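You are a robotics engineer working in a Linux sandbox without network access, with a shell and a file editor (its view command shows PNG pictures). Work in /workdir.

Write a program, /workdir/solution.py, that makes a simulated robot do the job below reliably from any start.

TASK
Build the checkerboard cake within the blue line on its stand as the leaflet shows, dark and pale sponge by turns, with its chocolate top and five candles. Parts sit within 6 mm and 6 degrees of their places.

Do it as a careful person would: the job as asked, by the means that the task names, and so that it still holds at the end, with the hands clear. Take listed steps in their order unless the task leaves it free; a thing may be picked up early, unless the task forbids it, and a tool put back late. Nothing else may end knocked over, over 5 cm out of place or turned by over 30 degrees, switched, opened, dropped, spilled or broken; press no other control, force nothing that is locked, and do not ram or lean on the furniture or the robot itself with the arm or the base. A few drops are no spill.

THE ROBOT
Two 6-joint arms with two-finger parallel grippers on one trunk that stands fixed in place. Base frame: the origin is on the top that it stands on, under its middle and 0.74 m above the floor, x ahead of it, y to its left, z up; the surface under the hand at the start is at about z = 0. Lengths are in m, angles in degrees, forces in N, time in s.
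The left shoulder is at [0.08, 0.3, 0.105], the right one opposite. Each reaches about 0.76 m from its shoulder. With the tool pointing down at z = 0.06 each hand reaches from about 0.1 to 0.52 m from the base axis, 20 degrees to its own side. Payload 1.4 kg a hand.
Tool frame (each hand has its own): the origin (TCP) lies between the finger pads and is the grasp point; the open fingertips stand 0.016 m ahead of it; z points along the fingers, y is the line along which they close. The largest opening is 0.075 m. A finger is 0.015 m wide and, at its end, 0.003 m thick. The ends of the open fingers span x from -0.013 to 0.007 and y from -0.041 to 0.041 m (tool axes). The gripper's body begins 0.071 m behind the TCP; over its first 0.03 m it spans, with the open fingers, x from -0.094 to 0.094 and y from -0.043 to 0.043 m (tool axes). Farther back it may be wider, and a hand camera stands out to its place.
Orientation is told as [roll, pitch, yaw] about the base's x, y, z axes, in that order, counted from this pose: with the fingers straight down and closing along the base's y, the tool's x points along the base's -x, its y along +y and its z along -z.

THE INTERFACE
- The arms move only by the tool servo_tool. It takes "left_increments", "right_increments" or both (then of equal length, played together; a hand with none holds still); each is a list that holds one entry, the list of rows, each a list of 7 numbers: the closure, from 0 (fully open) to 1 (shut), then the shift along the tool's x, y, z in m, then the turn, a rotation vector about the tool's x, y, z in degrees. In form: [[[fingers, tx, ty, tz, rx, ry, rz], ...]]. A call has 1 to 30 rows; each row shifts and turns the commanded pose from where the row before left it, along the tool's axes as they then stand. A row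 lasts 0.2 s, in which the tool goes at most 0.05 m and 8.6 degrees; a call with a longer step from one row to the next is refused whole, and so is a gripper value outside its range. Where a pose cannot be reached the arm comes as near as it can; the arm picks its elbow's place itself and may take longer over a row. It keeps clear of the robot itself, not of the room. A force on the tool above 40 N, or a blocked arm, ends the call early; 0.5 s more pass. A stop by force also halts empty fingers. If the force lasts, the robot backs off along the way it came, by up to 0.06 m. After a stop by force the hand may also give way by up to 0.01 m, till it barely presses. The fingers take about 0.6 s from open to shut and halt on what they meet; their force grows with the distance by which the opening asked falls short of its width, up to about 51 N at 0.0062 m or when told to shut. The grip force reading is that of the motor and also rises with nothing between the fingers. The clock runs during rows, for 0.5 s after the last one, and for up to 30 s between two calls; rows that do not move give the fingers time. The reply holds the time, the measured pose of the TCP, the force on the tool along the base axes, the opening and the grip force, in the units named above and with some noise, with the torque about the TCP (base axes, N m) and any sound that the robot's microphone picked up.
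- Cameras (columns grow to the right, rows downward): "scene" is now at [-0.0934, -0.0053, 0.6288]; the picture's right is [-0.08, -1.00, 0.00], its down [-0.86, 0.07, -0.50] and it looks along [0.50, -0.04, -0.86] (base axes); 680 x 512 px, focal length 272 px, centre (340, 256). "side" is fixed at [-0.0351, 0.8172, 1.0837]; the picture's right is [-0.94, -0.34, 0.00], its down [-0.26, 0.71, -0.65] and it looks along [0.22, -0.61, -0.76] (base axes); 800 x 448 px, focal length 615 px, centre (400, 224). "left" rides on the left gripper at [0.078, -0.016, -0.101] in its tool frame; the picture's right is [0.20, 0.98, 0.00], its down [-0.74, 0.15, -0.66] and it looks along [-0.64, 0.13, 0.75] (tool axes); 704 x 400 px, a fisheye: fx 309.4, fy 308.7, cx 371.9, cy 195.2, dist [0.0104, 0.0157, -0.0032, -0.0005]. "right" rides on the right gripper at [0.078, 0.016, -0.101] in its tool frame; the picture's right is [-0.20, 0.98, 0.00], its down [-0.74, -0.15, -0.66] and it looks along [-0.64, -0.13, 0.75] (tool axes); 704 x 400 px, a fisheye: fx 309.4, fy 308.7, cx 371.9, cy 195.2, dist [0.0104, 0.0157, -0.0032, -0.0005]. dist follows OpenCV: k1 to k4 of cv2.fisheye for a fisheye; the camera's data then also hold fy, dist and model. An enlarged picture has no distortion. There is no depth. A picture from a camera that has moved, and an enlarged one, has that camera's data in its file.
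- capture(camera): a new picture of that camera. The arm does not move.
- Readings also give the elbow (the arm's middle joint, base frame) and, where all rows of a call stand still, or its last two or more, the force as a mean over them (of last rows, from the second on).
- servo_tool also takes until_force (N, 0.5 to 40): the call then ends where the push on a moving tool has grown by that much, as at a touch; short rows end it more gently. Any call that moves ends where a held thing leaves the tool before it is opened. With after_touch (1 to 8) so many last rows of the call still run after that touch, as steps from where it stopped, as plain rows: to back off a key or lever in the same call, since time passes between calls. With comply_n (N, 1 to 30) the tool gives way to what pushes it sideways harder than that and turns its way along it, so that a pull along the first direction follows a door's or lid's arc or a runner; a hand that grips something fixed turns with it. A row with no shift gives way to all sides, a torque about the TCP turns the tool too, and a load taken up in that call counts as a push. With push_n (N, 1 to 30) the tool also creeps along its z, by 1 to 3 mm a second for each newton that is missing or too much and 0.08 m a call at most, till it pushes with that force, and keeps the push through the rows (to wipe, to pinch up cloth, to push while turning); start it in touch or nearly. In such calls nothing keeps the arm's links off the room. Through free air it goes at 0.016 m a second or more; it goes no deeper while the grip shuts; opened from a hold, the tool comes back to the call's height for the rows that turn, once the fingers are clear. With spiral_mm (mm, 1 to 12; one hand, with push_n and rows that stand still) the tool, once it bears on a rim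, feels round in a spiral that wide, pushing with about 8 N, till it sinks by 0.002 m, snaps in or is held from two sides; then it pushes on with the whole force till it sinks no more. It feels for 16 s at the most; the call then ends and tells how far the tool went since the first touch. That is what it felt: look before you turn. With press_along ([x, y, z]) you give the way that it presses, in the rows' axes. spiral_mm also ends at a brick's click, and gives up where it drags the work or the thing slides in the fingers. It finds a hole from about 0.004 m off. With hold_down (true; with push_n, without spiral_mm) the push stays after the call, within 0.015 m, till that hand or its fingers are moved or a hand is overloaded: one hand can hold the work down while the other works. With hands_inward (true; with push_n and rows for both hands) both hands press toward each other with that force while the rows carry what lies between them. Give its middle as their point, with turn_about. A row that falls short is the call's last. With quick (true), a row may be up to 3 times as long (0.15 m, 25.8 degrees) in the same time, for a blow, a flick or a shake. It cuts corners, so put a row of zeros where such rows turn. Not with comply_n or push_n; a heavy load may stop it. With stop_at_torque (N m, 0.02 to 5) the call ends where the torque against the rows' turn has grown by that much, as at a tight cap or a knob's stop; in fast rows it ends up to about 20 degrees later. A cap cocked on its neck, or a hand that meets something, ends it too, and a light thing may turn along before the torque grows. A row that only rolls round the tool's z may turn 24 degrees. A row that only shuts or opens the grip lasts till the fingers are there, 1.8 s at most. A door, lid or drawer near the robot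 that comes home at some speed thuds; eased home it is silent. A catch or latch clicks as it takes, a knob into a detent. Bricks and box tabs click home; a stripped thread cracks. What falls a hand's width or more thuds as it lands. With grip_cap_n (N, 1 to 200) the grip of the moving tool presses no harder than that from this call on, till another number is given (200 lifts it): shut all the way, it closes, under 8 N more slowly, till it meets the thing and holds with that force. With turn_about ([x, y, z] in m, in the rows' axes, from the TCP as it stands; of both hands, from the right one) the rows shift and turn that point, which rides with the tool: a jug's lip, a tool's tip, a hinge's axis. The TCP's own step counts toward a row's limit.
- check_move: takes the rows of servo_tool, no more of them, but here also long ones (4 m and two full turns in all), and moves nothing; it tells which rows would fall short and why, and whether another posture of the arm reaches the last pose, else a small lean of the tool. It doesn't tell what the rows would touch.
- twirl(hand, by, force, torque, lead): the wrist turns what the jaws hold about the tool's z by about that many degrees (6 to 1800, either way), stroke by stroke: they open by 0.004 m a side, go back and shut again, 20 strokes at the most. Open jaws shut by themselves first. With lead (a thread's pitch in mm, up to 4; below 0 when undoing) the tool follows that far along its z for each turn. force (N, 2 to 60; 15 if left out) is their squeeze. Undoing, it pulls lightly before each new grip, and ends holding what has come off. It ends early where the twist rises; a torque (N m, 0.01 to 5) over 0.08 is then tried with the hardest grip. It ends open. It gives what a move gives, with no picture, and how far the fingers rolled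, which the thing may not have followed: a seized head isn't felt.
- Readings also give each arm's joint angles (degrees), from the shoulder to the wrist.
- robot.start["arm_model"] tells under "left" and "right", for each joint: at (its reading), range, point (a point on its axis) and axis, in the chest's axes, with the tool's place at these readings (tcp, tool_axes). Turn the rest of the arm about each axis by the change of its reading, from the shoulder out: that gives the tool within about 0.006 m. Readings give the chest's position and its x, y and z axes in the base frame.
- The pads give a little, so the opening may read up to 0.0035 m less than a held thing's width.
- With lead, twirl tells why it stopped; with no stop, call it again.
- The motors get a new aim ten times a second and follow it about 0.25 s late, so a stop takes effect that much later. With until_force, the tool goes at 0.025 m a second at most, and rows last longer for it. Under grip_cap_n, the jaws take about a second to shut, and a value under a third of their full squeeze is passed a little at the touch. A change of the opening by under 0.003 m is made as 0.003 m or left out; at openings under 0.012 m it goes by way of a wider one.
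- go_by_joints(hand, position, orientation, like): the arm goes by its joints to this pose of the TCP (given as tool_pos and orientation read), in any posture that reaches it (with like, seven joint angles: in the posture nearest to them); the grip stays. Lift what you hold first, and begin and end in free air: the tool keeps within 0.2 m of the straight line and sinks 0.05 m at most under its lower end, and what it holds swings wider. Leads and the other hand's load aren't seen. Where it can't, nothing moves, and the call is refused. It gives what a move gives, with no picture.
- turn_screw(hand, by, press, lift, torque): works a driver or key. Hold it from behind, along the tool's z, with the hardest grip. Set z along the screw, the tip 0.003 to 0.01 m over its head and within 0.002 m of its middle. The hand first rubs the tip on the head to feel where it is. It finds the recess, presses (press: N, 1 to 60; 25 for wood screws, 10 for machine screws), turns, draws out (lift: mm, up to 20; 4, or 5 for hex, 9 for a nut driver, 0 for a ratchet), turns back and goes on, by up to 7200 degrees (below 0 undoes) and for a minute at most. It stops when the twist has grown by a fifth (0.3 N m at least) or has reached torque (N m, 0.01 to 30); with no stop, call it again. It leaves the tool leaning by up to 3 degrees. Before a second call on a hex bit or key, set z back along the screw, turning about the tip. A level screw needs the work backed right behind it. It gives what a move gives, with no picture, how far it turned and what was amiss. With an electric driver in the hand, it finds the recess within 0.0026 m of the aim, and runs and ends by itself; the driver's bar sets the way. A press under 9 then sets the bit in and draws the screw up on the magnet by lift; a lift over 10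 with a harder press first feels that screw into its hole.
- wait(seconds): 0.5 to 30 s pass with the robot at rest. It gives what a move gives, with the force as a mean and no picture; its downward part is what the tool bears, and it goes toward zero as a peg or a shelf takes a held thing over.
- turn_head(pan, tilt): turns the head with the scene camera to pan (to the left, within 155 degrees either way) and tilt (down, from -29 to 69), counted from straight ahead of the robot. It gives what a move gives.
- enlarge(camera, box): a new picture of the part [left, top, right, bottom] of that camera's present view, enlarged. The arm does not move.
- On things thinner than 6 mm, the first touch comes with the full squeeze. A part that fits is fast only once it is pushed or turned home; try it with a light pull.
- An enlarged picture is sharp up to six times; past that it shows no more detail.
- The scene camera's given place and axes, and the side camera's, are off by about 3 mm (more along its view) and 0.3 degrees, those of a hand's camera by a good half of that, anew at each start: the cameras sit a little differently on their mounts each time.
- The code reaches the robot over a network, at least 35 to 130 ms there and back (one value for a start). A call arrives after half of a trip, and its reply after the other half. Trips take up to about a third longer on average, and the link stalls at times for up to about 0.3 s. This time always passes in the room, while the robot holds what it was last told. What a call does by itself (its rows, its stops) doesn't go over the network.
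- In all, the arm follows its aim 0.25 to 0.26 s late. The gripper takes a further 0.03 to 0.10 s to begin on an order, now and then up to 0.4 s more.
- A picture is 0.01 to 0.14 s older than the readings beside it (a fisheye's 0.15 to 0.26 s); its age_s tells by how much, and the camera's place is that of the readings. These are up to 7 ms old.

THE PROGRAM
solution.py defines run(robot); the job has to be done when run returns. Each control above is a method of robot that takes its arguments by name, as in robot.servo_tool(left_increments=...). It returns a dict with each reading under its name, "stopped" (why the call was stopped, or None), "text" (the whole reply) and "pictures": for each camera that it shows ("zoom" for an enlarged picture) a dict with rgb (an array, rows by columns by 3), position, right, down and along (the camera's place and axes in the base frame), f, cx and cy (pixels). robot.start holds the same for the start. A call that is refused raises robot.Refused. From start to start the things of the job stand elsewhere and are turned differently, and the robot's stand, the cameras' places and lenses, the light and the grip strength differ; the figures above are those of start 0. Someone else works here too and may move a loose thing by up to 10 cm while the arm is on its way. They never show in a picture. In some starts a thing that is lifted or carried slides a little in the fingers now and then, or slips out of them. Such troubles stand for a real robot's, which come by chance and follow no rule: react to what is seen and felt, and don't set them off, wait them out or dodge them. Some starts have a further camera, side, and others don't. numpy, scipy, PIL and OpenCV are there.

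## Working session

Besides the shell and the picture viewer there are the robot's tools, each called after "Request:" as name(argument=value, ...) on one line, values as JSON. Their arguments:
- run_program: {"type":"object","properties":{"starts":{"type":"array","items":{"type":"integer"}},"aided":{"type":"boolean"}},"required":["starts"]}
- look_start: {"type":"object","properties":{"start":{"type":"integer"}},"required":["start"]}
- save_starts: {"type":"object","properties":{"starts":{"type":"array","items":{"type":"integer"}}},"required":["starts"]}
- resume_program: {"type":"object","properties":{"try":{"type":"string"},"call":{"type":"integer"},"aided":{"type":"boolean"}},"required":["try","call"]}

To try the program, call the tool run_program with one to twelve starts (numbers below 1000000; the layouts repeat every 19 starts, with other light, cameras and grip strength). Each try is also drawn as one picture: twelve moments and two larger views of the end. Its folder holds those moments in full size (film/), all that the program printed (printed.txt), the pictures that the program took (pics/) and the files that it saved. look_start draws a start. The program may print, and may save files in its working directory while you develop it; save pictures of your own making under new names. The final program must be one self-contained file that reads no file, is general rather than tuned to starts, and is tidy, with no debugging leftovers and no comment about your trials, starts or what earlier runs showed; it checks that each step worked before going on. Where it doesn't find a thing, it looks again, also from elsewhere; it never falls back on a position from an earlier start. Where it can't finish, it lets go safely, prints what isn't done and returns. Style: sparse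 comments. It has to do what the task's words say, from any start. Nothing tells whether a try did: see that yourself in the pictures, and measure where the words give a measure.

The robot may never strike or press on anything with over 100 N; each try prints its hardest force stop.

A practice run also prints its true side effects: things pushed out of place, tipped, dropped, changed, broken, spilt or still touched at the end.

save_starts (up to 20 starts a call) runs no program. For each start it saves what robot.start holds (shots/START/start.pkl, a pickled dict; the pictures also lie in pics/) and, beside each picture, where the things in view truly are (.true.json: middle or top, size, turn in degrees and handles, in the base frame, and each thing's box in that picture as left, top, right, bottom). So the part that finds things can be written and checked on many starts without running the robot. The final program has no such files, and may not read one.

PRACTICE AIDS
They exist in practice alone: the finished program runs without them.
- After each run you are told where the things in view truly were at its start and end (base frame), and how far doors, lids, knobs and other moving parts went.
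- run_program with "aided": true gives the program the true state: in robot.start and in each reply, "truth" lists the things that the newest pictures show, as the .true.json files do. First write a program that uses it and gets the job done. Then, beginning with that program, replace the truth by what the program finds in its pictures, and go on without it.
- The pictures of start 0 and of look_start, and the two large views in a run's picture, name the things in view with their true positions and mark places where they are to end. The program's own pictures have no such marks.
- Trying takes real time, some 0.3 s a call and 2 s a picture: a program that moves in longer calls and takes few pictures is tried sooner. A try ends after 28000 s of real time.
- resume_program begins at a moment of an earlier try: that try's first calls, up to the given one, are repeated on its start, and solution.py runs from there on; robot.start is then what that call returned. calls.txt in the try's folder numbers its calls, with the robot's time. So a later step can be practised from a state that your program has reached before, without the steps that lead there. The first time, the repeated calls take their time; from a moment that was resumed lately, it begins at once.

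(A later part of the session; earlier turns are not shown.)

```bash
cd /workdir; cat src/b_vision.py
```

```text
# ---------------------------------------------------------------- vision

FINE = (0.004, 0.002, 0.0015, 0.001)


class View:
    """One picture with its camera's pose and colour cues."""

    def __init__(self, picture, gain=np.ones(3), pose=None):
        self.rgb, self.gain = np.asarray(picture['rgb']), gain
        self.pose = pose or camera_pose(picture)
        self.eye = self.pose.p
        self.f = np.array([picture['f'], picture.get('fy', picture['f'])])
        self.centre = np.array([picture['cx'], picture['cy']]) - 0.5
        self.dist = picture['dist'] if picture.get('model') == 'fisheye' else None
        self.image = cv2.GaussianBlur(self.rgb.astype(np.float32), (0, 0), 0.7)
        self.free = np.zeros(self.rgb.shape[:2], np.uint8)
        self.free[3:-3, 3:-3] = 1
        if self.dist is not None:
            rows, cols = np.indices(self.free.shape)
            self.free[np.hypot(cols - self.centre[0], rows - self.centre[1]) > 1.11 * self.f[0]] = 0
        self.cues = None
        self.number = Log.me.pic if Log.me else 0  #dev

    def project(self, points):
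        q = self.pose.local(points)
        if self.dist is None:
            return q[..., :2] / np.maximum(q[..., 2:], 1e-3) * self.f + self.centre
        r = np.maximum(norm(q[..., :2]), 1e-9)
        a = np.arctan2(r, q[..., 2])
        return q[..., :2] * (a * np.polyval([*self.dist[::-1], 1], a * a) / r)[..., None] * self.f + self.centre

    def rays(self, uv):
        m = (np.asarray(uv, float) - self.centre) / self.f
        r = np.maximum(norm(m), 1e-9)
        a = np.arctan(r) if self.dist is None else r
        for _ in range(0 if self.dist is None else 8):
            a = r / np.polyval([*self.dist[::-1], 1], a * a)
        return np.concatenate([m * (np.sin(a) / r)[..., None], np.cos(a)[..., None]], -1) @ self.pose.R.T

    def cover(self, blocks, margin=0.002):
        """Marks what lies behind these convex blocks as unseen."""
        for block in blocks:
            if self.pose.local(block)[:, 2].min() > 0.01:
                hull = cv2.convexHull(np.int32(np.clip(self.project(block), -9000, 9000)))
                cv2.fillConvexPoly(self.free, hull, 0)
                width = 2 * margin * self.f[0] / norm(block.mean(0) - self.eye)
                cv2.polylines(self.free, [hull], True, 0, int(np.clip(width, 1, 60)))

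    def seen(self, uv):
        return sample(self.free, uv, cv2.INTER_NEAREST) > 0

    def cue(self, name):
        if self.cues is None:
            image = cv2.GaussianBlur(self.image, (0, 0), 0.7) * np.float32(self.gain)
            L, A, B = cv2.split(cv2.cvtColor(np.clip(image / 255, 0, 1), cv2.COLOR_RGB2Lab))
            r, g, b = cv2.split(np.log(image + 6))
            self.cues = {'dark': ramp(r - g - 0.55 * (g - b), 0.09, 0.18) * ramp(L, 50, 42) * ramp(g - b, -0.02, 0.08),
                         'pale': ramp(2 * g - r - b, 0.18, 0.32) * ramp(L, 6, 16),
                         'pink': ramp(A - 1.2 * B, 6, 12) * ramp(A, 12, 17),
                         'blue': ramp(b - r, -0.05, 0.2),
                         'knob': r + b - 2 * g,
                         'stripe': b - r,
                         'line': np.float32(2.5) * (b - r),
                         'glaze': np.float32(-1.2) * g,
                         'shade': np.float32(-1.6) * g}
        return self.cues[name]


def camera_pose(picture):
    u, _, vt = np.linalg.svd(np.array([picture['right'], picture['down'], picture['along']], float).T)
    return Pose(picture['position'], u @ vt)


def sample(image, uv, how=cv2.INTER_LINEAR):
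    flat = np.float32(uv).reshape(-1, 2)
    padded = np.zeros((len(flat) // 512 + 1, 512, 2), np.float32)
    padded.reshape(-1, 2)[:len(flat)] = flat
    values = cv2.remap(image, padded, None, how, borderMode=cv2.BORDER_REPLICATE)
    return values.reshape(-1, *image.shape[2:])[:len(flat)].reshape(np.shape(uv)[:-1] + image.shape[2:])


def ground_points(x, y, z):
    X, Y = np.meshgrid(x, y, indexing='ij')
    return np.stack([X, Y, np.full(X.shape, z)], -1)


def white_balance(view, y):
    """Gains that bring the wood around this part of the table to a standard colour."""
    uv = view.project(ground_points(np.arange(0.22, 0.52, 0.004), np.arange(y - 0.3, y + 0.3, 0.004), BOARD_Z))
    c = sample(view.image, uv)[view.seen(uv)] + 1
    red, yellow = np.log(c[:, 0] / c[:, 1]), np.log(c[:, 1] / c[:, 2])
    wood = c[(c[:, 1] > 120) & (c[:, 0] < 245) & (yellow > 0.18) & (yellow < 0.47) & (red > 0) & (red < 0.4)]
    if len(wood) < 100:
        return view.gain
    gain = np.array([190, 160, 118]) / np.median(wood, 0)
    return gain / gain[1]


def spokes(count):
    a = np.linspace(0, 2 * np.pi, count, endpoint=False)
    return np.c_[np.cos(a), np.sin(a), 0 * a]


def contour(profile, eye, count):
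    """Points, tangents and outward directions where a turned (r, z) profile is seen against what lies behind."""
    u = spokes(count)
    profile = np.array(profile, float)
    faces = unit((np.roll(profile, -1, 0) - profile)[:, ::-1] * [1, -1])
    found = []
    for (r, z), before, after in zip(profile, np.roll(faces, 1, 0), faces):
        P = r * u + z * UP
        m, n = before[0] * u + before[1] * UP, after[0] * u + after[1] * UP
        edge = (((eye - P) * m).sum(1) * ((eye - P) * n).sum(1) < 0) & (r > 0)
        found.append(np.stack([P, np.cross(UP, u), m + n], 1)[edge])
    return np.concatenate(found)


def circle(centre, r, count):
    u = spokes(count)
    return np.stack([centre + r * u, np.cross(UP, u), u], 1)


def flanks(r, heights, eye):
    d = max(norm(eye[:2]), 1.01 * r)
    a = np.arctan2(eye[1], eye[0]) + np.array([1, -1]) * np.arccos(r / d)
    return np.array([[r * u + z * UP, UP, u] for u in np.c_[np.cos(a), np.sin(a), [0, 0]] for z in heights])


def winding(points):
    """Where points on a candle lie in the period of its two spiral stripes, which begins with the blue."""
    return (points[..., 2] / STRIPE - np.arctan2(points[..., 1], points[..., 0]) / np.pi) % 1


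def candle_edges(eye, low):
    """The borders of the blue on a candle, from this height on."""
    a = np.arctan2(eye[1], eye[0]) + np.radians(np.arange(-56, 57, 14))
    u = np.c_[np.cos(a), np.sin(a), 0 * a]
    stripes = np.concatenate([
        np.stack([CANDLE_R * u + np.outer(STRIPE * (k + edge + a / np.pi), UP),
                  CANDLE_R * np.cross(UP, u) + STRIPE / np.pi * UP, side * UP + 0 * u], 1)
        for k in range(-2, 7) for edge, side in ((0, -1), (BLUE_SHARE, 1))])
    rim = np.concatenate([flanks(CANDLE_R, np.arange(0.001, CANDLE_L - 0.002, 0.001), eye), contour(
        [(0, 0), (CANDLE_R, 0), (CANDLE_R, CANDLE_L - 0.0015), (0.0022, CANDLE_L), (0, CANDLE_L)], eye, 48)])
    stripes = stripes[abs(stripes[:, 0, 2] - CANDLE_L / 2 + 0.001) < CANDLE_L / 2 - 0.002]
    edges = np.concatenate([stripes, rim[abs(winding(rim[:, 0]) - BLUE_SHARE / 2) < BLUE_SHARE / 2 - 0.07]])
    return edges[edges[:, 0, 2] >= low]


def outline(thing, eye, held):
    """The thing's edges in its own axes, as (colour cue, edges). The hand shades the top of a round that it holds."""
    if thing.kind == 'stand':
        return [('line', circle(0 * UP, LINE_R, 150))]
    if thing.kind == 'top':
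        knob = contour([(0, DISC_H), (KNOB_R, DISC_H), (KNOB_R, KNOB_H), (0, KNOB_H)], eye, 48)
        disc = contour([(0, 0), (DISC_R, 0), (DISC_R, DISC_H), (0, DISC_H)], eye, 90)
        return [('glaze', disc), ('shade', np.concatenate([circle(h, HOLE_R, 20) for h in HOLES])),
                ('knob', np.concatenate([knob, flanks(KNOB_R, np.linspace(0.007, 0.018, 6), eye)]))]
    if thing.kind == 'candle':
        return [('stripe', candle_edges(eye, 0 if held else SOCKET))]
    r, R = SPONGE[thing.kind]
    b, h = BEVEL, LAYER
    inner = [(r + b, h), (r, h - b), (r, b), (r + b, 0)] if r else [(0, h), (0, 0)]
    edges = contour([(R - b, 0), (R, b), (R, h - b), (R - b, h)] + inner, eye, 96)
    edges = [(thing.tone, np.concatenate([edges, flanks(R, np.linspace(0.005, h - 0.005, 5), eye)]))]
    if held and not r:
        crease = circle(h * UP, R - b, 72)
        edges.append(('shade', crease[crease[:, 2, :2] @ unit(eye[:2]) > 0.55]))
    return edges


def find_edges(view, cue, uv, out, reach, scale):
    """Offset along `out` of the best edge near each point, and how clear it is."""
    width = np.clip(0.0026 * np.median(scale), 2.5, 12) if cue == 'line' else 2.5
    k = int(round(2 * width))
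    t = np.arange(-np.ceil(reach.max() + width + 2), np.ceil(reach.max() + width + 2) + 0.1, 0.5)
    path = uv[:, None] + out[:, None] * t[:, None]
    member = gaussian_filter1d(sample(view.cue(cue), path), 1.5, axis=1)
    inside, outside = np.roll(member, k, 1), np.roll(member, -k, 1)
    if cue == 'line':
        member = gaussian_filter1d(member, 0.3 * k, axis=1)
        clear = np.clip(member - np.maximum(inside, outside), 0, 1)
        peak = member - (inside + outside) / 2
        score = clear
    else:
        clear = np.clip(inside - outside, 0, 1)
        peak = norm(gaussian_filter1d(sample(view.image, path), 1.4, axis=1, order=1))
        score = np.sqrt(peak) * (0.02 + clear)
    score = score * (abs(t) <= reach[:, None]) * np.exp(-0.5 * (t / reach[:, None]) ** 2) * view.seen(path)
    n, i = np.arange(len(uv)), np.clip(score.argmax(1), 1, len(t) - 2)
    for _ in range(3):
        i = np.clip(i + (peak[n, i + 1] > peak[n, i]) * 1 - (peak[n, i - 1] > peak[n, i]), 1, len(t) - 2)
    a, b, c = peak[n, i - 1], peak[n, i], peak[n, i + 1]
    return t[i] + 0.25 * np.clip((a - c) / np.minimum(a - 2 * b + c, -1e-9), -2, 2), ramp(clear[n, i], 0.08, 0.4)


def backed(eye, points, things, tone):
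    """Whether the first thing that is seen in the direction of each point has this tone."""
    depths = [np.full(len(points), 1e9)] + [thing.entry(eye, points) for thing in things]
    return np.array([False] + [thing.tone == tone for thing in things])[np.argmin(depths, 0)]


def match(view, things, others, reach, held=False):
    """Visible edge points of the things, each with the picture's edge that belongs to it."""
    rows, scene = [], [*things, *others]
    for thing in things:
        for cue, edges in outline(thing, thing.pose.local(view.eye), held):
            P, along, away = thing.pose.at(edges[:, 0]), edges[:, 1] @ thing.pose.R.T, edges[:, 2] @ thing.pose.R.T
            uv = view.project(P)
            shown = view.seen(uv) & (view.pose.local(P)[:, 2] > 0.02)
            for other in scene:
                shown &= other.entry(view.eye, P) >= 1
            if cue in ('dark', 'pale', 'glaze'):
                step = unit(np.cross(along, P - view.eye))
                step *= 0.0015 * np.sign((step * away).sum(1, keepdims=True))
                shown &= ~backed(view.eye, P + step, scene, thing.tone)
                shown &= ~backed(view.eye, P - step, [other for other in scene if other is not thing], thing.tone)
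            if not shown.any():
                continue
            P, along, away, uv = P[shown], along[shown], away[shown], uv[shown]
            out = unit(view.project(P + 1e-4 * along) - uv)[:, ::-1] * [1, -1]
            out *= np.sign(((view.project(P + 1e-4 * away) - uv) * out).sum(1, keepdims=True))
            scale = view.f[0] / norm(P - view.eye)
            offset, clear = find_edges(view, cue, uv, out, np.maximum(reach * scale, 1.5), scale)
            rows.append(np.c_[P, uv + out * offset[:, None], out, clear, scale])
    return np.concatenate(rows) if rows else np.zeros((0, 9))


def squashed(jaws, share):
    """The map that shrinks a soft thing to this share of its size along the line on which the jaws close."""
    return jaws * Pose(0 * UP, np.diag([1, share, 1])) * jaws.inverse()


class Fit:
    """Moves things as one body till their edges lie on those of the pictures.

    `shift` (m) and `tilt` (degrees) say how far the first thing may be from where it was thought to be.
    A soft thing that is held in `jaws` looks squashed to about the share `squash`, which is fitted too.
    """

    def __init__(self, views, things, others=(), shift=0.01, tilt=5., reaches=(0.008, 0.005, 0.003, 0.0015, 0.001),
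                 jaws=None, squash=None):
        keep_fit(self, views, things, others, shift, tilt, reaches, jaws, squash)  #dev
        start = things[0].pose
        spin = {'top': 10., 'candle': 30.}.get(things[0].kind, 0.01)
        sigma = np.r_[shift * np.ones(3), np.radians([tilt, tilt, spin]), 12 * np.max(shift)]
        x = np.zeros(7)
        self.things, self.squash, self.quality, self.count, self.spread = things, squash, 0., 0, np.ones(7)

        def motion(x, shown=True):
            moved = start * Pose(x[:3], turn(x[3:6])) * start.inverse()
            return squashed(jaws, squash + x[6]) * moved if squash and shown else moved

        def misses(x):
            uv = np.concatenate([view.project(motion(x).at(P)) for view, P in zip(views, points)])
            return ((uv - data[:, 3:5]) * data[:, 5:7]).sum(1)

        for reach in reaches:
            moved = [thing.put(motion(x) * thing.pose) for thing in things]
            found = [match(view, moved, others, reach, bool(jaws)) for view in views]
            data, points = np.concatenate(found), [motion(x).local(rows[:, :3]) for rows in found]
            if len(data) < 12:
                return
            noise = np.maximum(0.5, 0.25 * reach * data[:, 8])
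            for _ in range(5):
                e = misses(x)
                J = np.array([misses(x + 1e-6 * step) - e for step in np.eye(7)]).T / 1e-6
                w = data[:, 7] / (1 + (e / noise) ** 2) / (2 * noise) ** 2
                information = J.T @ (J * w[:, None]) + np.diag(sigma ** -2.)
                x = x - np.linalg.solve(information, J.T @ (w * e) + x / sigma ** 2)
        self.things, self.squash = [thing.put(motion(x, False) * thing.pose) for thing in things], squash and squash + x[6]
        good = data[:, 7] * (abs(misses(x)) < np.maximum(1., 0.0005 * data[:, 8]))
        self.quality, self.count = good.mean(), good.sum()
        self.spread = np.sqrt(np.diag(np.linalg.inv(information)))

    @property
    def pose(self):
        return self.things[0].pose


def candidates(view, kind, tone, centre, span, foot, most=4):
    """Places on a level where the picture shows something like this thing, the best first."""
    cue, R, low, high = {'stand': ('blue', LINE_R, 0, 0), 'top': ('pink', KNOB_R, DISC_H, KNOB_H)}.get(kind) or (
        tone, SPONGE[kind][1], 0, LAYER)
    z, cell, step, band = foot + (low + high) / 2, 0.0015, 0.003, 0.005
    corner = centre[:2] - span - R - 0.05
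    size = 2 * (span + R + 0.05)
    uv = view.project(ground_points(*(c + np.arange(0, size, cell) for c in corner), z))
    seen = np.float32(view.seen(uv))
    member = sample(view.cue(cue), uv) * seen
    C = ground_points(*(c + np.arange(-span, span, step) for c in centre[:2]), z)[..., :2]
    shear = (C - view.eye[:2]) / max(view.eye[2] - z, 0.02) * (high - low) / 2
    if kind == 'stand':
        member = cv2.GaussianBlur(cv2.dilate(member, np.ones((4, 4))), (0, 0), 1)
    total, shown = 0, 0
    for u in spokes(24)[:, :2]:
        rim = C + R * u + shear * np.sign(shear @ u)[..., None] - corner
        inner, outer = (((rim + k * band * u) / cell)[..., ::-1] for k in ((0, 2.5) if kind == 'stand' else (-1, 1)))
        both = sample(seen, inner) * sample(seen, outer)
        total, shown = total + both * (sample(member, inner) - sample(member, outer)), shown + both
    score = gaussian_filter1d(gaussian_filter1d(total / np.maximum(shown, 12), 1, axis=0), 1, axis=1)
    peaks = np.argwhere((score == maximum_filter(score, 9)) & (score > 0.25))
    return sorted(((score[i, j], np.r_[C[i, j], foot]) for i, j in peaks), key=lambda c: -c[0])[:most]


def top_turn(view, pose):
    """The pose turned so that its rosettes lie on the bright spots."""
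    options = [pose * Pose(0 * UP, turn(UP * np.radians(a))) for a in range(-36, 36, 3)]
    dots = np.concatenate([h + 0.008 * spokes(8) - 0.005 * UP for h in HOLES])
    uvs = [view.project(option.at(dots)) for option in options]
    return options[int(np.argmax([(sample(view.image[..., 1], uv) * view.seen(uv)).sum() for uv in uvs]))]


def detect(view, kind, tone, centre, span, feet, others=(), most=4):
    """All things of this kind within `span` of `centre` that stand on one of these levels, the clearest first."""
    found = []
    for _, p in sorted((c for z in feet for c in candidates(view, kind, tone, centre, span, z, most)),
                       key=lambda c: -c[0])[:most + len(feet) - 1]:
        pose = top_turn(view, Pose(p)) if kind == 'top' else Pose(p)
        fit = Fit([view], [Thing(kind, tone, pose)], others, 0.015, 10. if kind == 'small' else 4.,
                  (0.012, 0.008, 0.005, 0.003, 0.002, 0.0015, 0.001))
        if fit.quality > 0.5 and fit.count > 30:
            found.append(fit)
    found.sort(key=lambda fit: -fit.quality)
    return [a for i, a in enumerate(found) if all(norm(a.pose.p - b.pose.p) > 0.03 for b in found[:i])]


def wound(view, pose, low=SOCKET):
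    """The candle at this pose, spun so that its stripes lie on those of the picture."""
    eye = pose.local(view.eye)
    a, z = np.meshgrid(np.arctan2(eye[1], eye[0]) + np.linspace(-0.6, 0.6, 5), np.arange(low, CANDLE_L - 0.003, 0.001))
    P = np.stack([CANDLE_R * np.cos(a), CANDLE_R * np.sin(a), z], -1).reshape(-1, 3)
    uv = view.project(pose.at(P))
    blue, seen = sample(view.cue('blue'), uv), view.seen(uv)
    wave = ((blue - BLUE_SHARE) * seen * np.exp(2j * np.pi * (winding(P) - BLUE_SHARE / 2))).sum()
    return Thing('candle', None, pose.spun(-np.angle(wave, True) / 2))


def upright_candles(view, centre, span, foot):
    """Upright candles whose feet are at this height, as (score, thing), the clearest first."""
    C = ground_points(*(c + np.arange(-span, span, 0.0015) for c in centre[:2]), foot)
    across = unit(np.cross(UP, C - view.eye))
    blue = cv2.GaussianBlur(view.cue('blue'), (0, 0), 1)

    def mean(heights, offset=0.):
        uv = view.project((C + offset * across)[..., None, :] + np.outer(heights, UP))
        return (sample(blue, uv) * view.seen(uv)).mean(-1)

    body = np.linspace(SOCKET, CANDLE_L, 24)
    beyond = np.r_[np.linspace(-0.006, 0.006, 4), CANDLE_L + np.linspace(0.007, 0.019, 4)]
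    score = mean(body, 0.0015) + mean(body, -0.0015) - mean(body, 0.008) - mean(body, -0.008) - mean(beyond)
    score = np.minimum(score, 3 * np.minimum(mean(body[:12]), mean(body[12:])))
    peaks = np.argwhere((score == maximum_filter(score, 25)) & (score > 0.45))
    return sorted(((score[i, j], wound(view, Pose(C[i, j]))) for i, j in peaks), key=lambda c: -c[0])


def colour_share(view, thing, others):
    """How much of the sponge's upper face has its colour in the picture."""
    r, R = SPONGE[thing.kind]
    P = thing.pose.at(np.concatenate([rho * spokes(40) + LAYER * UP for rho in np.linspace(r + 0.005, R - 0.005, 4)]))
    uv = view.project(P)
    shown = view.seen(uv) & np.all([other.entry(view.eye, P) >= 1 for other in (thing, *others)], 0)
    return 1 - ((sample(view.cue(thing.tone), uv) < 0.3) & shown).sum() / max(shown.sum(), 1)


def levelled(pose, eye, z):
    """The pose made level and slid along the line of sight to this height."""
    ray = pose.p - eye
    return Pose(pose.p + ray * (z - pose.p[2]) / ray[2], align(pose.axis, UP) @ pose.R)
```

```bash
cd /workdir; cat src/c_arm.py; cat src/d_table.py
```

```text
# ---------------------------------------------------------------- arms

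SHOULDER, LINKS, ELBOW = (0.02, 0.105), np.array([0.264, 0.2523, 0.074]), 13.75
WRIST = np.array([-0.044, 0, -0.1663])
LIMITS = np.array([[-125, -70, 30, -80, -70, -112], [125, 110, 168, 83, 70, 112]])
SHAKE = np.outer([0.4, -0.35, 0.3, -0.25, 0.2, -0.15, 0.1, 0], [1, 1, -1.3, 1.5, 1.5, 1.5])
OPEN = 0.0755
# Cuts through a finger: place along the tool's z, extent along x, thickness.
FINGER = [(0.016, -0.004, 0.007, 0.003), (0., -0.013, 0.007, 0.006), (-0.03, -0.03, 0.004, 0.018),
          (-0.05, -0.055, 0., 0.028), (-0.07, -0.085, -0.002, 0.028)]
PAD = np.array([0.001, 0, 0.011])
TIP = np.array([0.006, 0.0015, 0.016])
# How far off the readings may be: the joints (degrees) and the arm's foot (m).
DOUBT = np.array([1, 1, 1.5, 3, 3, 3, 0.004, 0.004, 0.004])


def skeleton(q):
    """Shoulder, elbow, forearm's end and wrist, from the arm's foot."""
    slopes = np.radians(np.cumsum(q[1:4]) - [0, ELBOW, 0])
    r = np.cumsum(np.r_[SHOULDER[0], LINKS * np.sin(slopes)])
    z = np.cumsum(np.r_[SHOULDER[1], LINKS * np.cos(slopes)])
    return np.c_[r * np.cos(np.radians(q[0])), r * np.sin(np.radians(q[0])), z]


def forward(q):
    R = turn(UP * np.radians(q[0])) @ Rotation.from_euler('YXZ', [sum(q[1:4]) - 180, *q[4:]], True).as_matrix() @ DOWN
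    return Pose(skeleton(q)[-1] - R @ WRIST, R)


def inverse(pose):
    wrist = pose.at(WRIST)
    swing = heading(wrist)
    pitch, yaw, roll = Rotation.from_matrix(turn(-UP * np.radians(swing)) @ pose.R @ DOWN).as_euler('YXZ', True)
    a, b, c = LINKS
    r = norm(wrist[:2]) + c * np.sin(np.radians(pitch)) - SHOULDER[0]
    z = wrist[2] + c * np.cos(np.radians(pitch)) - SHOULDER[1]
    bend = np.arccos(np.clip((r * r + z * z - a * a - b * b) / (2 * a * b), -1, 1))
    shoulder = np.degrees(np.arctan2(r, z) - np.arctan2(b * np.sin(bend), a + b * np.cos(bend)))
    elbow = np.degrees(bend) + ELBOW
    return np.array([swing, shoulder, elbow, 180 + pitch - shoulder - elbow, yaw, roll])


def box(xs, ys, zs):
    return np.array([[x, y, z] for z in zs for x in xs for y in ys], float)


def hand_blocks(width):
    """Convex blocks that make up the fingers and the gripper's body, in the tool's axes."""
    blocks = []
    for side in (1, -1):
        cuts = [box((x0, x1), side * (width / 2 + np.array([0, t])), [z]) for z, x0, x1, t in FINGER]
        blocks += [np.vstack(pair) for pair in zip(cuts, cuts[1:])]
    half = max(0.045, width / 2 + 0.03)
    return blocks + [box((-0.094, 0.006), (-half, half), (-0.1, -0.066))]


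class Arm:
    """One arm, with a model of how its true pose differs from its readings."""

    def __init__(self, robot, side):
        self.robot, self.side = robot, side
        self.foot = np.r_[np.add(robot.start['arm_model'][side]['point'][0], robot.start['chest position'])[:2], 0]
        self.error, self.sightings = np.zeros(len(DOUBT)), []
        self.closure, self.held, self.squash = 0., None, 1.
        self.read(robot.start)
        self.aim, self.sent, self.slack = self.q, self.q, np.zeros(6)
        self.mount = forward(self.q).shifted(self.foot).inverse() * camera_pose(robot.start['pictures'][side])
        self.lens = self.mount
        self.gain = white_balance(View(robot.start['pictures'][side]), self.pose.p[1])

    def read(self, reply):
        R = Rotation.from_euler('xyz', reply[f'{self.side}_orientation'], True).as_matrix() @ DOWN
        self.q = inverse(Pose(reply[f'{self.side}_tool_pos'] - self.foot, R))
        self.width = reply[f'{self.side}_width']

    def tool(self, q, error=None):
        error = self.error if error is None else error
        return forward(q + error[:6]).shifted(self.foot + error[6:])

    @property
    def pose(self):
        return self.tool(self.q)

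    def solve(self, pose, spare=0.):
        """The joint readings that put the tool there, or None."""
        q = inverse(pose.shifted(-self.foot - self.error[6:])) - self.error[:6]
        return q if (q > LIMITS[0] + spare).all() and (q < LIMITS[1] - spare).all() else None

    def reach(self, pose):
        q = self.solve(pose, -2)
        if q is None:
            raise Trouble(f'the {self.side} hand cannot reach its goal')
        return q

    def points(self, width):
        """Points on the fingers, the body and the camera, in the tool's axes."""
        blocks = hand_blocks(width)
        stalk = np.linspace([0, 0, -0.09], self.mount.p, 5)
        camera = self.mount.at(box((-0.015, 0.015), (-0.015, 0.015), (-0.028, 0.002)))
        return np.vstack([np.linspace(b[:4], b[4:], 3).reshape(-1, 3) for b in blocks] + [stalk, camera])

    def blocks(self):
        joints = np.vstack([0 * UP, skeleton(self.q + self.error[:6])]) + self.foot
        cube = box(*[(-0.02, 0.02)] * 3)
        links = [np.vstack([a + cube, b + cube]) for a, b in zip(joints, [*joints[1:], self.pose.at(WRIST * [1, 0, 0.6])])]
        return links + [self.pose.at(b) for b in (*hand_blocks(self.width), self.points(self.width)[-13:])]

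    def look(self, box=None):
        """A picture from the hand, or an enlarged part of the last one."""
        if box:
            picture = self.robot.enlarge(camera=self.side, box=box)['pictures']['zoom']
        else:
            picture = self.robot.capture(camera=self.side)['pictures'][self.side]
            self.q = inverse((camera_pose(picture) * self.mount.inverse()).shifted(-self.foot))
        aside = (forward(self.q).shifted(self.foot) * self.mount).inverse() * camera_pose(picture)
        view = View(picture, self.gain, self.pose * self.lens * aside)
        view.cover([self.pose.at(block) for block in hand_blocks(self.width)])
        return view

    def find_tips(self, views):
        """Corrects the camera's place on the hand by where the open fingertips stand in these pictures."""
        view, light = views[-1], np.max([view.image[..., 1] for view in views], 0)
        tips = (TIP + [0, self.width / 2, 0]) * [[1, 1, 1], [1, -1, 1]]
        across = []
        for uv in view.project(self.pose.at(tips)):
            window = uv + np.stack(np.meshgrid(*[np.arange(-15, 15, 0.25)] * 2), -1)
            patch = sample(light, window)
            dark = patch < (np.percentile(patch, 4) + np.median(patch[:16])) / 2
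            row = len(dark) - np.argmin(dark.sum(1)[::-1] >= 12)
            if row == len(dark):
                return
            ray = view.rays(window[row][dark[row]].mean(0)) @ self.pose.R
            across.append(np.eye(3) - np.outer(ray, ray))
        place = np.linalg.solve(sum(across), sum(m @ tip for m, tip in zip(across, tips)))
        note('  tips', (place - self.mount.p) * 1e3, [round(norm(m @ (tip - place)) * 1e3, 2) for m, tip in zip(across, tips)])  #dev
        if norm(place - self.mount.p) < 0.009 and norm(across[0] @ (tips[0] - place)) < 0.0008:
            self.lens = Pose(place, self.mount.R)

    def learn(self):
        """Refines the model with the sightings of level things whose places are known."""

        def misses(x):
            rows = []
            for q, seen, true, tilt in self.sightings:
                pose = self.tool(q, x * DOUBT) * self.lens * seen
                rows += [(pose.p - true) / [0.002, 0.002, 0.0015], pose.axis[:2] / tilt]
            rows = np.concatenate(rows)
            return np.r_[rows / (1 + rows ** 2 / 9) ** 0.3, x]

        if self.sightings:
            self.error = least_squares(misses, self.error / DOUBT, max_nfev=12).x * DOUBT

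    def play(self, path, **options):
        """Runs through these joint angles, one a row, and comes to rest."""
        self.aim = path[-1]
        path = np.array([*path, self.aim, self.aim]) - self.slack
        for part in np.split(path, range(30, len(path), 30)):
            poses = [forward(q) for q in (self.sent, *part)]
            steps = [a.inverse() * b for a, b in zip(poses, poses[1:])]
            rows = [[self.closure, *s.p.tolist(), *np.degrees(turn_vector(s.R)).tolist()] for s in steps]
            reply = self.robot.servo_tool(**{f'{self.side}_increments': [rows]}, **options)
            self.read(reply)
            self.sent = part[-1]
            if reply['stopped']:
                self.aim, self.sent, self.slack = self.q, self.q, np.zeros(6)
                raise Trouble(f'the {self.side} arm was stopped: {reply["stopped"]}')

    def steps(self, goals, pace):
        """Rows from the present aim through these joint angles, at most `pace` metres each."""
        path = [self.aim]
        for goal in goals:
            poses = [forward(q) for q in np.linspace(path[-1], goal, 7)]
            rate = max(max(norm(b.p - a.p) / pace, norm(turn_vector(a.R.T @ b.R)) / min(4 * pace, 0.13))
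                       for a, b in zip(poses, poses[1:]))
            path += list(np.linspace(path[-1], goal, int(6 * rate) + 2)[1:])
        return path[1:]

    def line(self, goal, pace=0.012):
        start = self.tool(self.aim)
        count = int(norm(goal.p - start.p) / 0.02) + 1
        return self.steps([self.reach(start.towards(goal, share)) for share in np.linspace(0, 1, count + 1)[1:]], pace)

    def move(self, goal, pace=0.012):
        self.play(self.line(goal, pace))

    def settle(self, goal, within=0.001):
        """Moves in a line and ends with a fading shake, which frees the joints from their friction."""
        for _ in range(4):
            path = self.line(goal)
            self.play([*path, *(path[-1] + SHAKE)])
            miss = norm((self.pose.p - goal.p) * [1, 1, 0.4])
            note('    off', (self.pose.p - goal.p) * 1e3, self.q - self.aim, self.slack)  #dev
            self.slack = np.clip(self.slack + (0.4 if miss < 0.0015 else 0.6) * (self.q - self.aim), -1.5, 1.5)
            if miss < within:
                break

    def ease(self, step, sway=0., pace=0.002, shake=0.5):
        """Shifts the tool slowly, with a tremble against friction and a circling that lets a part find its hole."""
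        start, count = self.tool(self.aim), int(norm(step) / pace) + 1
        path = []
        for k in range(1, count + 7):
            size = min(k / 2, 1, (count + 6 - k) / 6)
            shift = min(k / count, 1) * step + size * sway * spokes(5)[k % 5]
            path.append(self.reach(start.shifted(shift)) + size * shake * SHAKE[0] * (-1) ** k)
        self.play(path)
        note('    eased', (self.pose.p - start.p - step) * 1e3, self.q - self.aim)  #dev

    def raised(self, q, level):
        """The same pose at this height, leaning out as far as the reach demands."""
        pose = self.tool(q)
        out = unit((pose.p - self.foot) * [1, 1, 0])
        for lean in np.radians(np.arange(0, 60, 2.)):
            p = np.r_[pose.p[:2], max(level, pose.p[2])] - 0.1 * lean * out * (norm(pose.p - self.foot) > 0.4)
            lifted = self.solve(Pose(p, turn(lean * np.cross(out, UP)) @ pose.R), -2)
            if lifted is not None:
                return lifted
        return q

    def fingers(self, width, force=None):
        """Opens or shuts the fingers and waits till they stand still."""
        self.closure = float(np.clip(1 - width / OPEN, 0, 1))
        for _ in range(4):
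            before = self.width
            rows = {f'{self.side}_increments': [[[self.closure, 0, 0, 0, 0, 0, 0]] * 4]}
            self.read(self.robot.servo_tool(**rows, **({'grip_cap_n': force} if force else {})))
            if min(abs(self.width - before), abs(self.width - width)) < 0.0012:
                break
# ---------------------------------------------------------------- the table

LAYERS = [[('large', a), ('small', b), ('round', a)] for a, b in (('dark', 'pale'), ('pale', 'dark'), ('dark', 'pale'))]
PARTS = [*LAYERS[0], *LAYERS[1], *LAYERS[2], ('top', 'dark')] + [('candle', None)] * 5


class Table:
    """Keeps the map of the table and moves the arms over it."""

    def __init__(self, robot):
        self.robot = robot
        self.arms = [Arm(robot, side) for side in ('right', 'left')]
        self.head = robot.start['pictures']['scene']
        self.gain = white_balance(View(self.head), 0.)
        self.loose, self.spots = [], []
        self.cake, self.found = [Thing('stand', None, Pose([0.42, -0.15, PLATE_Z]))], False
        self.posts = [Thing('post', None, Pose(p)) for p in (0 * UP, *(arm.foot for arm in self.arms))]

    @property
    def stand(self):
        return self.cake[0]

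    def others(self, *skip):
        return [thing for thing in self.loose + self.cake if thing not in skip]

    def room(self, points, *skip):
        """The least distance of these points from the board, the leaflet and all things but the skipped ones."""
        x, _, z = points.T
        middle = self.stand.pose.p[0]
        gaps = [z.min(), np.hypot(np.maximum(middle - 0.21 - x, 0), np.maximum(z - BOARD_Z, 0)).min(),
                (middle + np.minimum(0.13 + 0.55 * z, 0.2) - x).min()]
        for thing in self.others(*skip) + self.posts:
            near = points[norm(points[:, :2] - thing.pose.p[:2]) < thing.radius + 0.08]
            gaps += [thing.gap(near).min()] if len(near) else []
        return min(gaps)

    def travel(self, arm, goal, margin=0.02):
        """Takes the hand to these joint angles, over whatever lies between."""
        points = arm.points(arm.width)
        if arm.held:
            points = np.vstack([points, arm.held.hull()])
        low = min(arm.tool(q).p[2] for q in (arm.aim, goal))
        best = None
        for level in np.arange(low, 0.32, 0.015):
            ends = [arm.raised(q, level) for q in (arm.aim, goal)]
            count = int(abs(ends[1] - ends[0]).max() / 2) + 2
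            gap = min(self.room(arm.tool(q).at(points)) for q in np.linspace(*ends, count))
            if best is None or gap > best[0]:
                best = gap, ends
            if gap >= margin + 0.015 * bool(arm.held):
                break
        arm.play(arm.steps([*best[1], goal], 0.02 if arm.held else 0.035))

    def park(self, arm, swing=40., reach=0.27):
        """Holds the hand high, turned outward by `swing` degrees."""
        swing *= np.sign(arm.foot[1])
        pose = Pose(arm.foot, turn(UP * np.radians(swing))) * Pose([reach, 0, 0.23], attitude(0, 38))
        goal = arm.solve(pose, -2)
        if abs(goal - arm.aim).max() > 6:
            self.travel(arm, goal, 0.04 if self.found else 0.15)

    def scene(self, centre, span):
        """An enlarged picture from the head of the place within `span` of `centre`."""
        ray = centre - self.head['position']
        self.robot.turn_head(pan=float(heading(ray)), tilt=float(min(angle(ray, ray * [1, 1, 0]), 68)))
        half = min(self.head['f'] * span / norm(ray), 330)
        cx, cy = self.head['cx'], self.head['cy']
        box = [int(v) for v in (cx - half, cy - 0.75 * half, cx + half, cy + 0.75 * half)]
        view = View(self.robot.enlarge(camera='scene', box=box)['pictures']['zoom'], self.gain)
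        view.cover([block for arm in self.arms for block in arm.blocks()])
        return view

    def missing(self):
        wanted = PARTS[len(self.cake) - 1:]
        for thing in self.loose:
            wanted.remove((thing.kind, thing.tone))
        return wanted

    def inspect(self, arm, point, twist=0.):
        """A picture of this point from the hand, held well above it."""
        ray = (point - arm.foot) * [1, 1, 0]
        height = max(0.16, max(thing.hull()[:, 2].max() for thing in self.cake) + 0.07)
        for reach in np.arange(np.clip(norm(ray) - 0.035, 0.28, 0.45), 0.2, -0.02):
            for lean in range(16, 50, 4):
                goal = arm.solve(Pose(arm.foot + unit(ray) * reach + height * UP, attitude(heading(ray) + twist, lean)))
                if goal is not None:
                    self.travel(arm, goal, 0.035)
                    return arm.look()
        raise Trouble(f'the {arm.side} hand cannot get a view')

    def fit_cake(self, view, place, hiding=(), shift=0.005):
        """Fits the outside of the cake, thought to stand level at this place, to the picture."""
        level = Pose(place) * self.stand.pose.inverse()
        outer, inner = [], list(hiding)
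        for thing in self.cake:
            (outer if thing.kind in ('stand', 'large', 'top') else inner).append(thing.put(level * thing.pose))
        return Fit([view], outer, inner, shift, 0.7)

    def move_cake(self, pose):
        motion = pose * self.stand.pose.inverse()
        for thing in self.cake:
            thing.pose = motion * thing.pose

    def find_cake(self):
        """Finds the stand, and what is on it, from the head."""
        for swing in (40, 0, -30):
            for arm in self.arms:
                self.park(arm, swing)
            for y in (0, 0.3, -0.3, 0.6):
                centre = np.array([0.38, self.stand.pose.p[1] + y, PLATE_Z])
                view = self.scene(centre, 0.28)
                places = [p for _, p in candidates(view, 'stand', None, centre, 0.25, PLATE_Z)]
                for place in [self.stand.pose.p] * self.found + places:
                    fit = self.fit_cake(view, place, shift=0.015)
                    note('  stand', fit.quality, fit.count, fit.pose.p * 1e3)  #dev
                    if fit.quality > 0.6 and fit.count > 80:
                        self.move_cake(levelled(fit.pose, view.eye, PLATE_Z))
                        self.gain, self.found = white_balance(view, fit.pose.p[1]), True
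                        return
        raise Trouble('the stand is nowhere to be seen')

    def scan(self, centre):
        """The loose parts in one picture from the head, as (score, thing)."""
        view = self.scene(centre, 0.28)
        view.cover([thing.hull() for thing in self.cake])
        found = []
        for kind, tone in set(PARTS[len(self.cake) - 1:]):
            if kind == 'candle':
                found += [(100 * score, thing) for score, thing in upright_candles(view, centre, 0.25, RACK_Z)]
                continue
            for fit in detect(view, kind, tone, centre, 0.25, [BOARD_Z], self.cake):
                pose = fit.pose
                if angle(pose.axis, UP) < 5:
                    pose = levelled(pose, view.eye, BOARD_Z if pose.p[0] > self.stand.pose.p[0] - 0.2 else 0.)
                if self.room(pose.p[None] + 0.03 * UP) > 0 and abs(fit.pose.p[2] - 0.015) < 0.035:
                    found.append((fit.quality * fit.count * (2 if kind == 'round' else 1), fit.things[0].put(pose)))
        return found

    def survey(self):
        """Maps the loose parts anew, moving the arms out of the line of sight till all have been seen well."""
        self.loose, found = [], []
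        for arm in self.arms:
            self.park(arm)
        rounds = [(None, 0, 0, y) for y in (0, 0.3, -0.3)]
        rounds += [(arm, *place, np.sign(arm.foot[1]) * 0.3) for arm in self.arms for place in ((-50, 0.42), (0, 0.27))]
        for index, (arm, swing, reach, y) in enumerate(rounds):
            if arm:
                self.park(arm, swing, reach)
            self.loose = []
            found += self.scan(np.array([0.32, self.stand.pose.p[1] + y, 0.02]))
            weakest = 1000
            for score, thing in sorted(found, key=lambda f: -f[0]):
                apart = all(norm((thing.pose.p - other.pose.p)[:2]) > 0.7 * max(thing.radius + other.radius, 0.03)
                            for other in self.loose)
                if apart and (thing.kind, thing.tone) in self.missing():
                    self.loose.append(thing)
                    weakest = min(weakest, score)
            note('survey', index, len(self.missing()), weakest)  #dev
            if not self.missing() and weakest > 60:
                break
        for arm in self.arms:
            self.park(arm)
        self.spots = self.spots or [thing.pose.p for thing in self.loose if abs(thing.pose.p[2] - BOARD_Z) < 1e-6]
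        for t in self.loose: note(' ', t, t.pose.p * 1e3, angle(t.pose.axis, UP), miss(t))  #dev

    def calibrate(self, arm):
        """Compares what the hand's camera sees of the larger things with the map, from several poses."""
        marks = [self.stand] + [thing for thing in self.loose if thing.kind != 'candle' and thing.pose.axis[2] > 0.9999]
        large = sorted((mark for mark in marks if mark.radius > 0.06), key=lambda m: norm(m.pose.p - arm.foot))
        views = []
        for mark, twist in [(mark, twist) for mark in large[:3] for twist in (-25, 25)]:
            view = self.inspect(arm, mark.pose.p, twist)
            views.append(view)
            span = 0.025 if len(arm.sightings) > 3 else 0.06
            for thing in marks:
                if angle(thing.pose.p - view.eye, view.pose.axis) < 40:
                    feet = thing.pose.p[2] + np.array([0, -0.25, 0.25]) * span
                    fits = detect(view, thing.kind, thing.tone, thing.pose.p, span, feet, self.others(thing), 1)
                    if fits and fits[0].quality > 0.6 and fits[0].count > 50:
                        seen = view.pose.inverse() * fits[0].pose
                        arm.sightings.append((arm.q, seen, thing.pose.p, 0.006 + 3 * fits[0].spread[3:5].max()))
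                        note('  learn', thing, fits[0].quality, fits[0].count, (fits[0].pose.p - thing.pose.p) * 1e3, np.degrees(fits[0].pose.axis[:2]))  #dev
            arm.learn()
        arm.find_tips(views)
        arm.learn()
        note('calibrated', arm.side, arm.error * np.repeat([1, 1e3], [6, 3]))  #dev
        if len(arm.sightings) < 3:
            arm.sightings = []
            raise Trouble(f'the {arm.side} hand camera does not find the parts')
```

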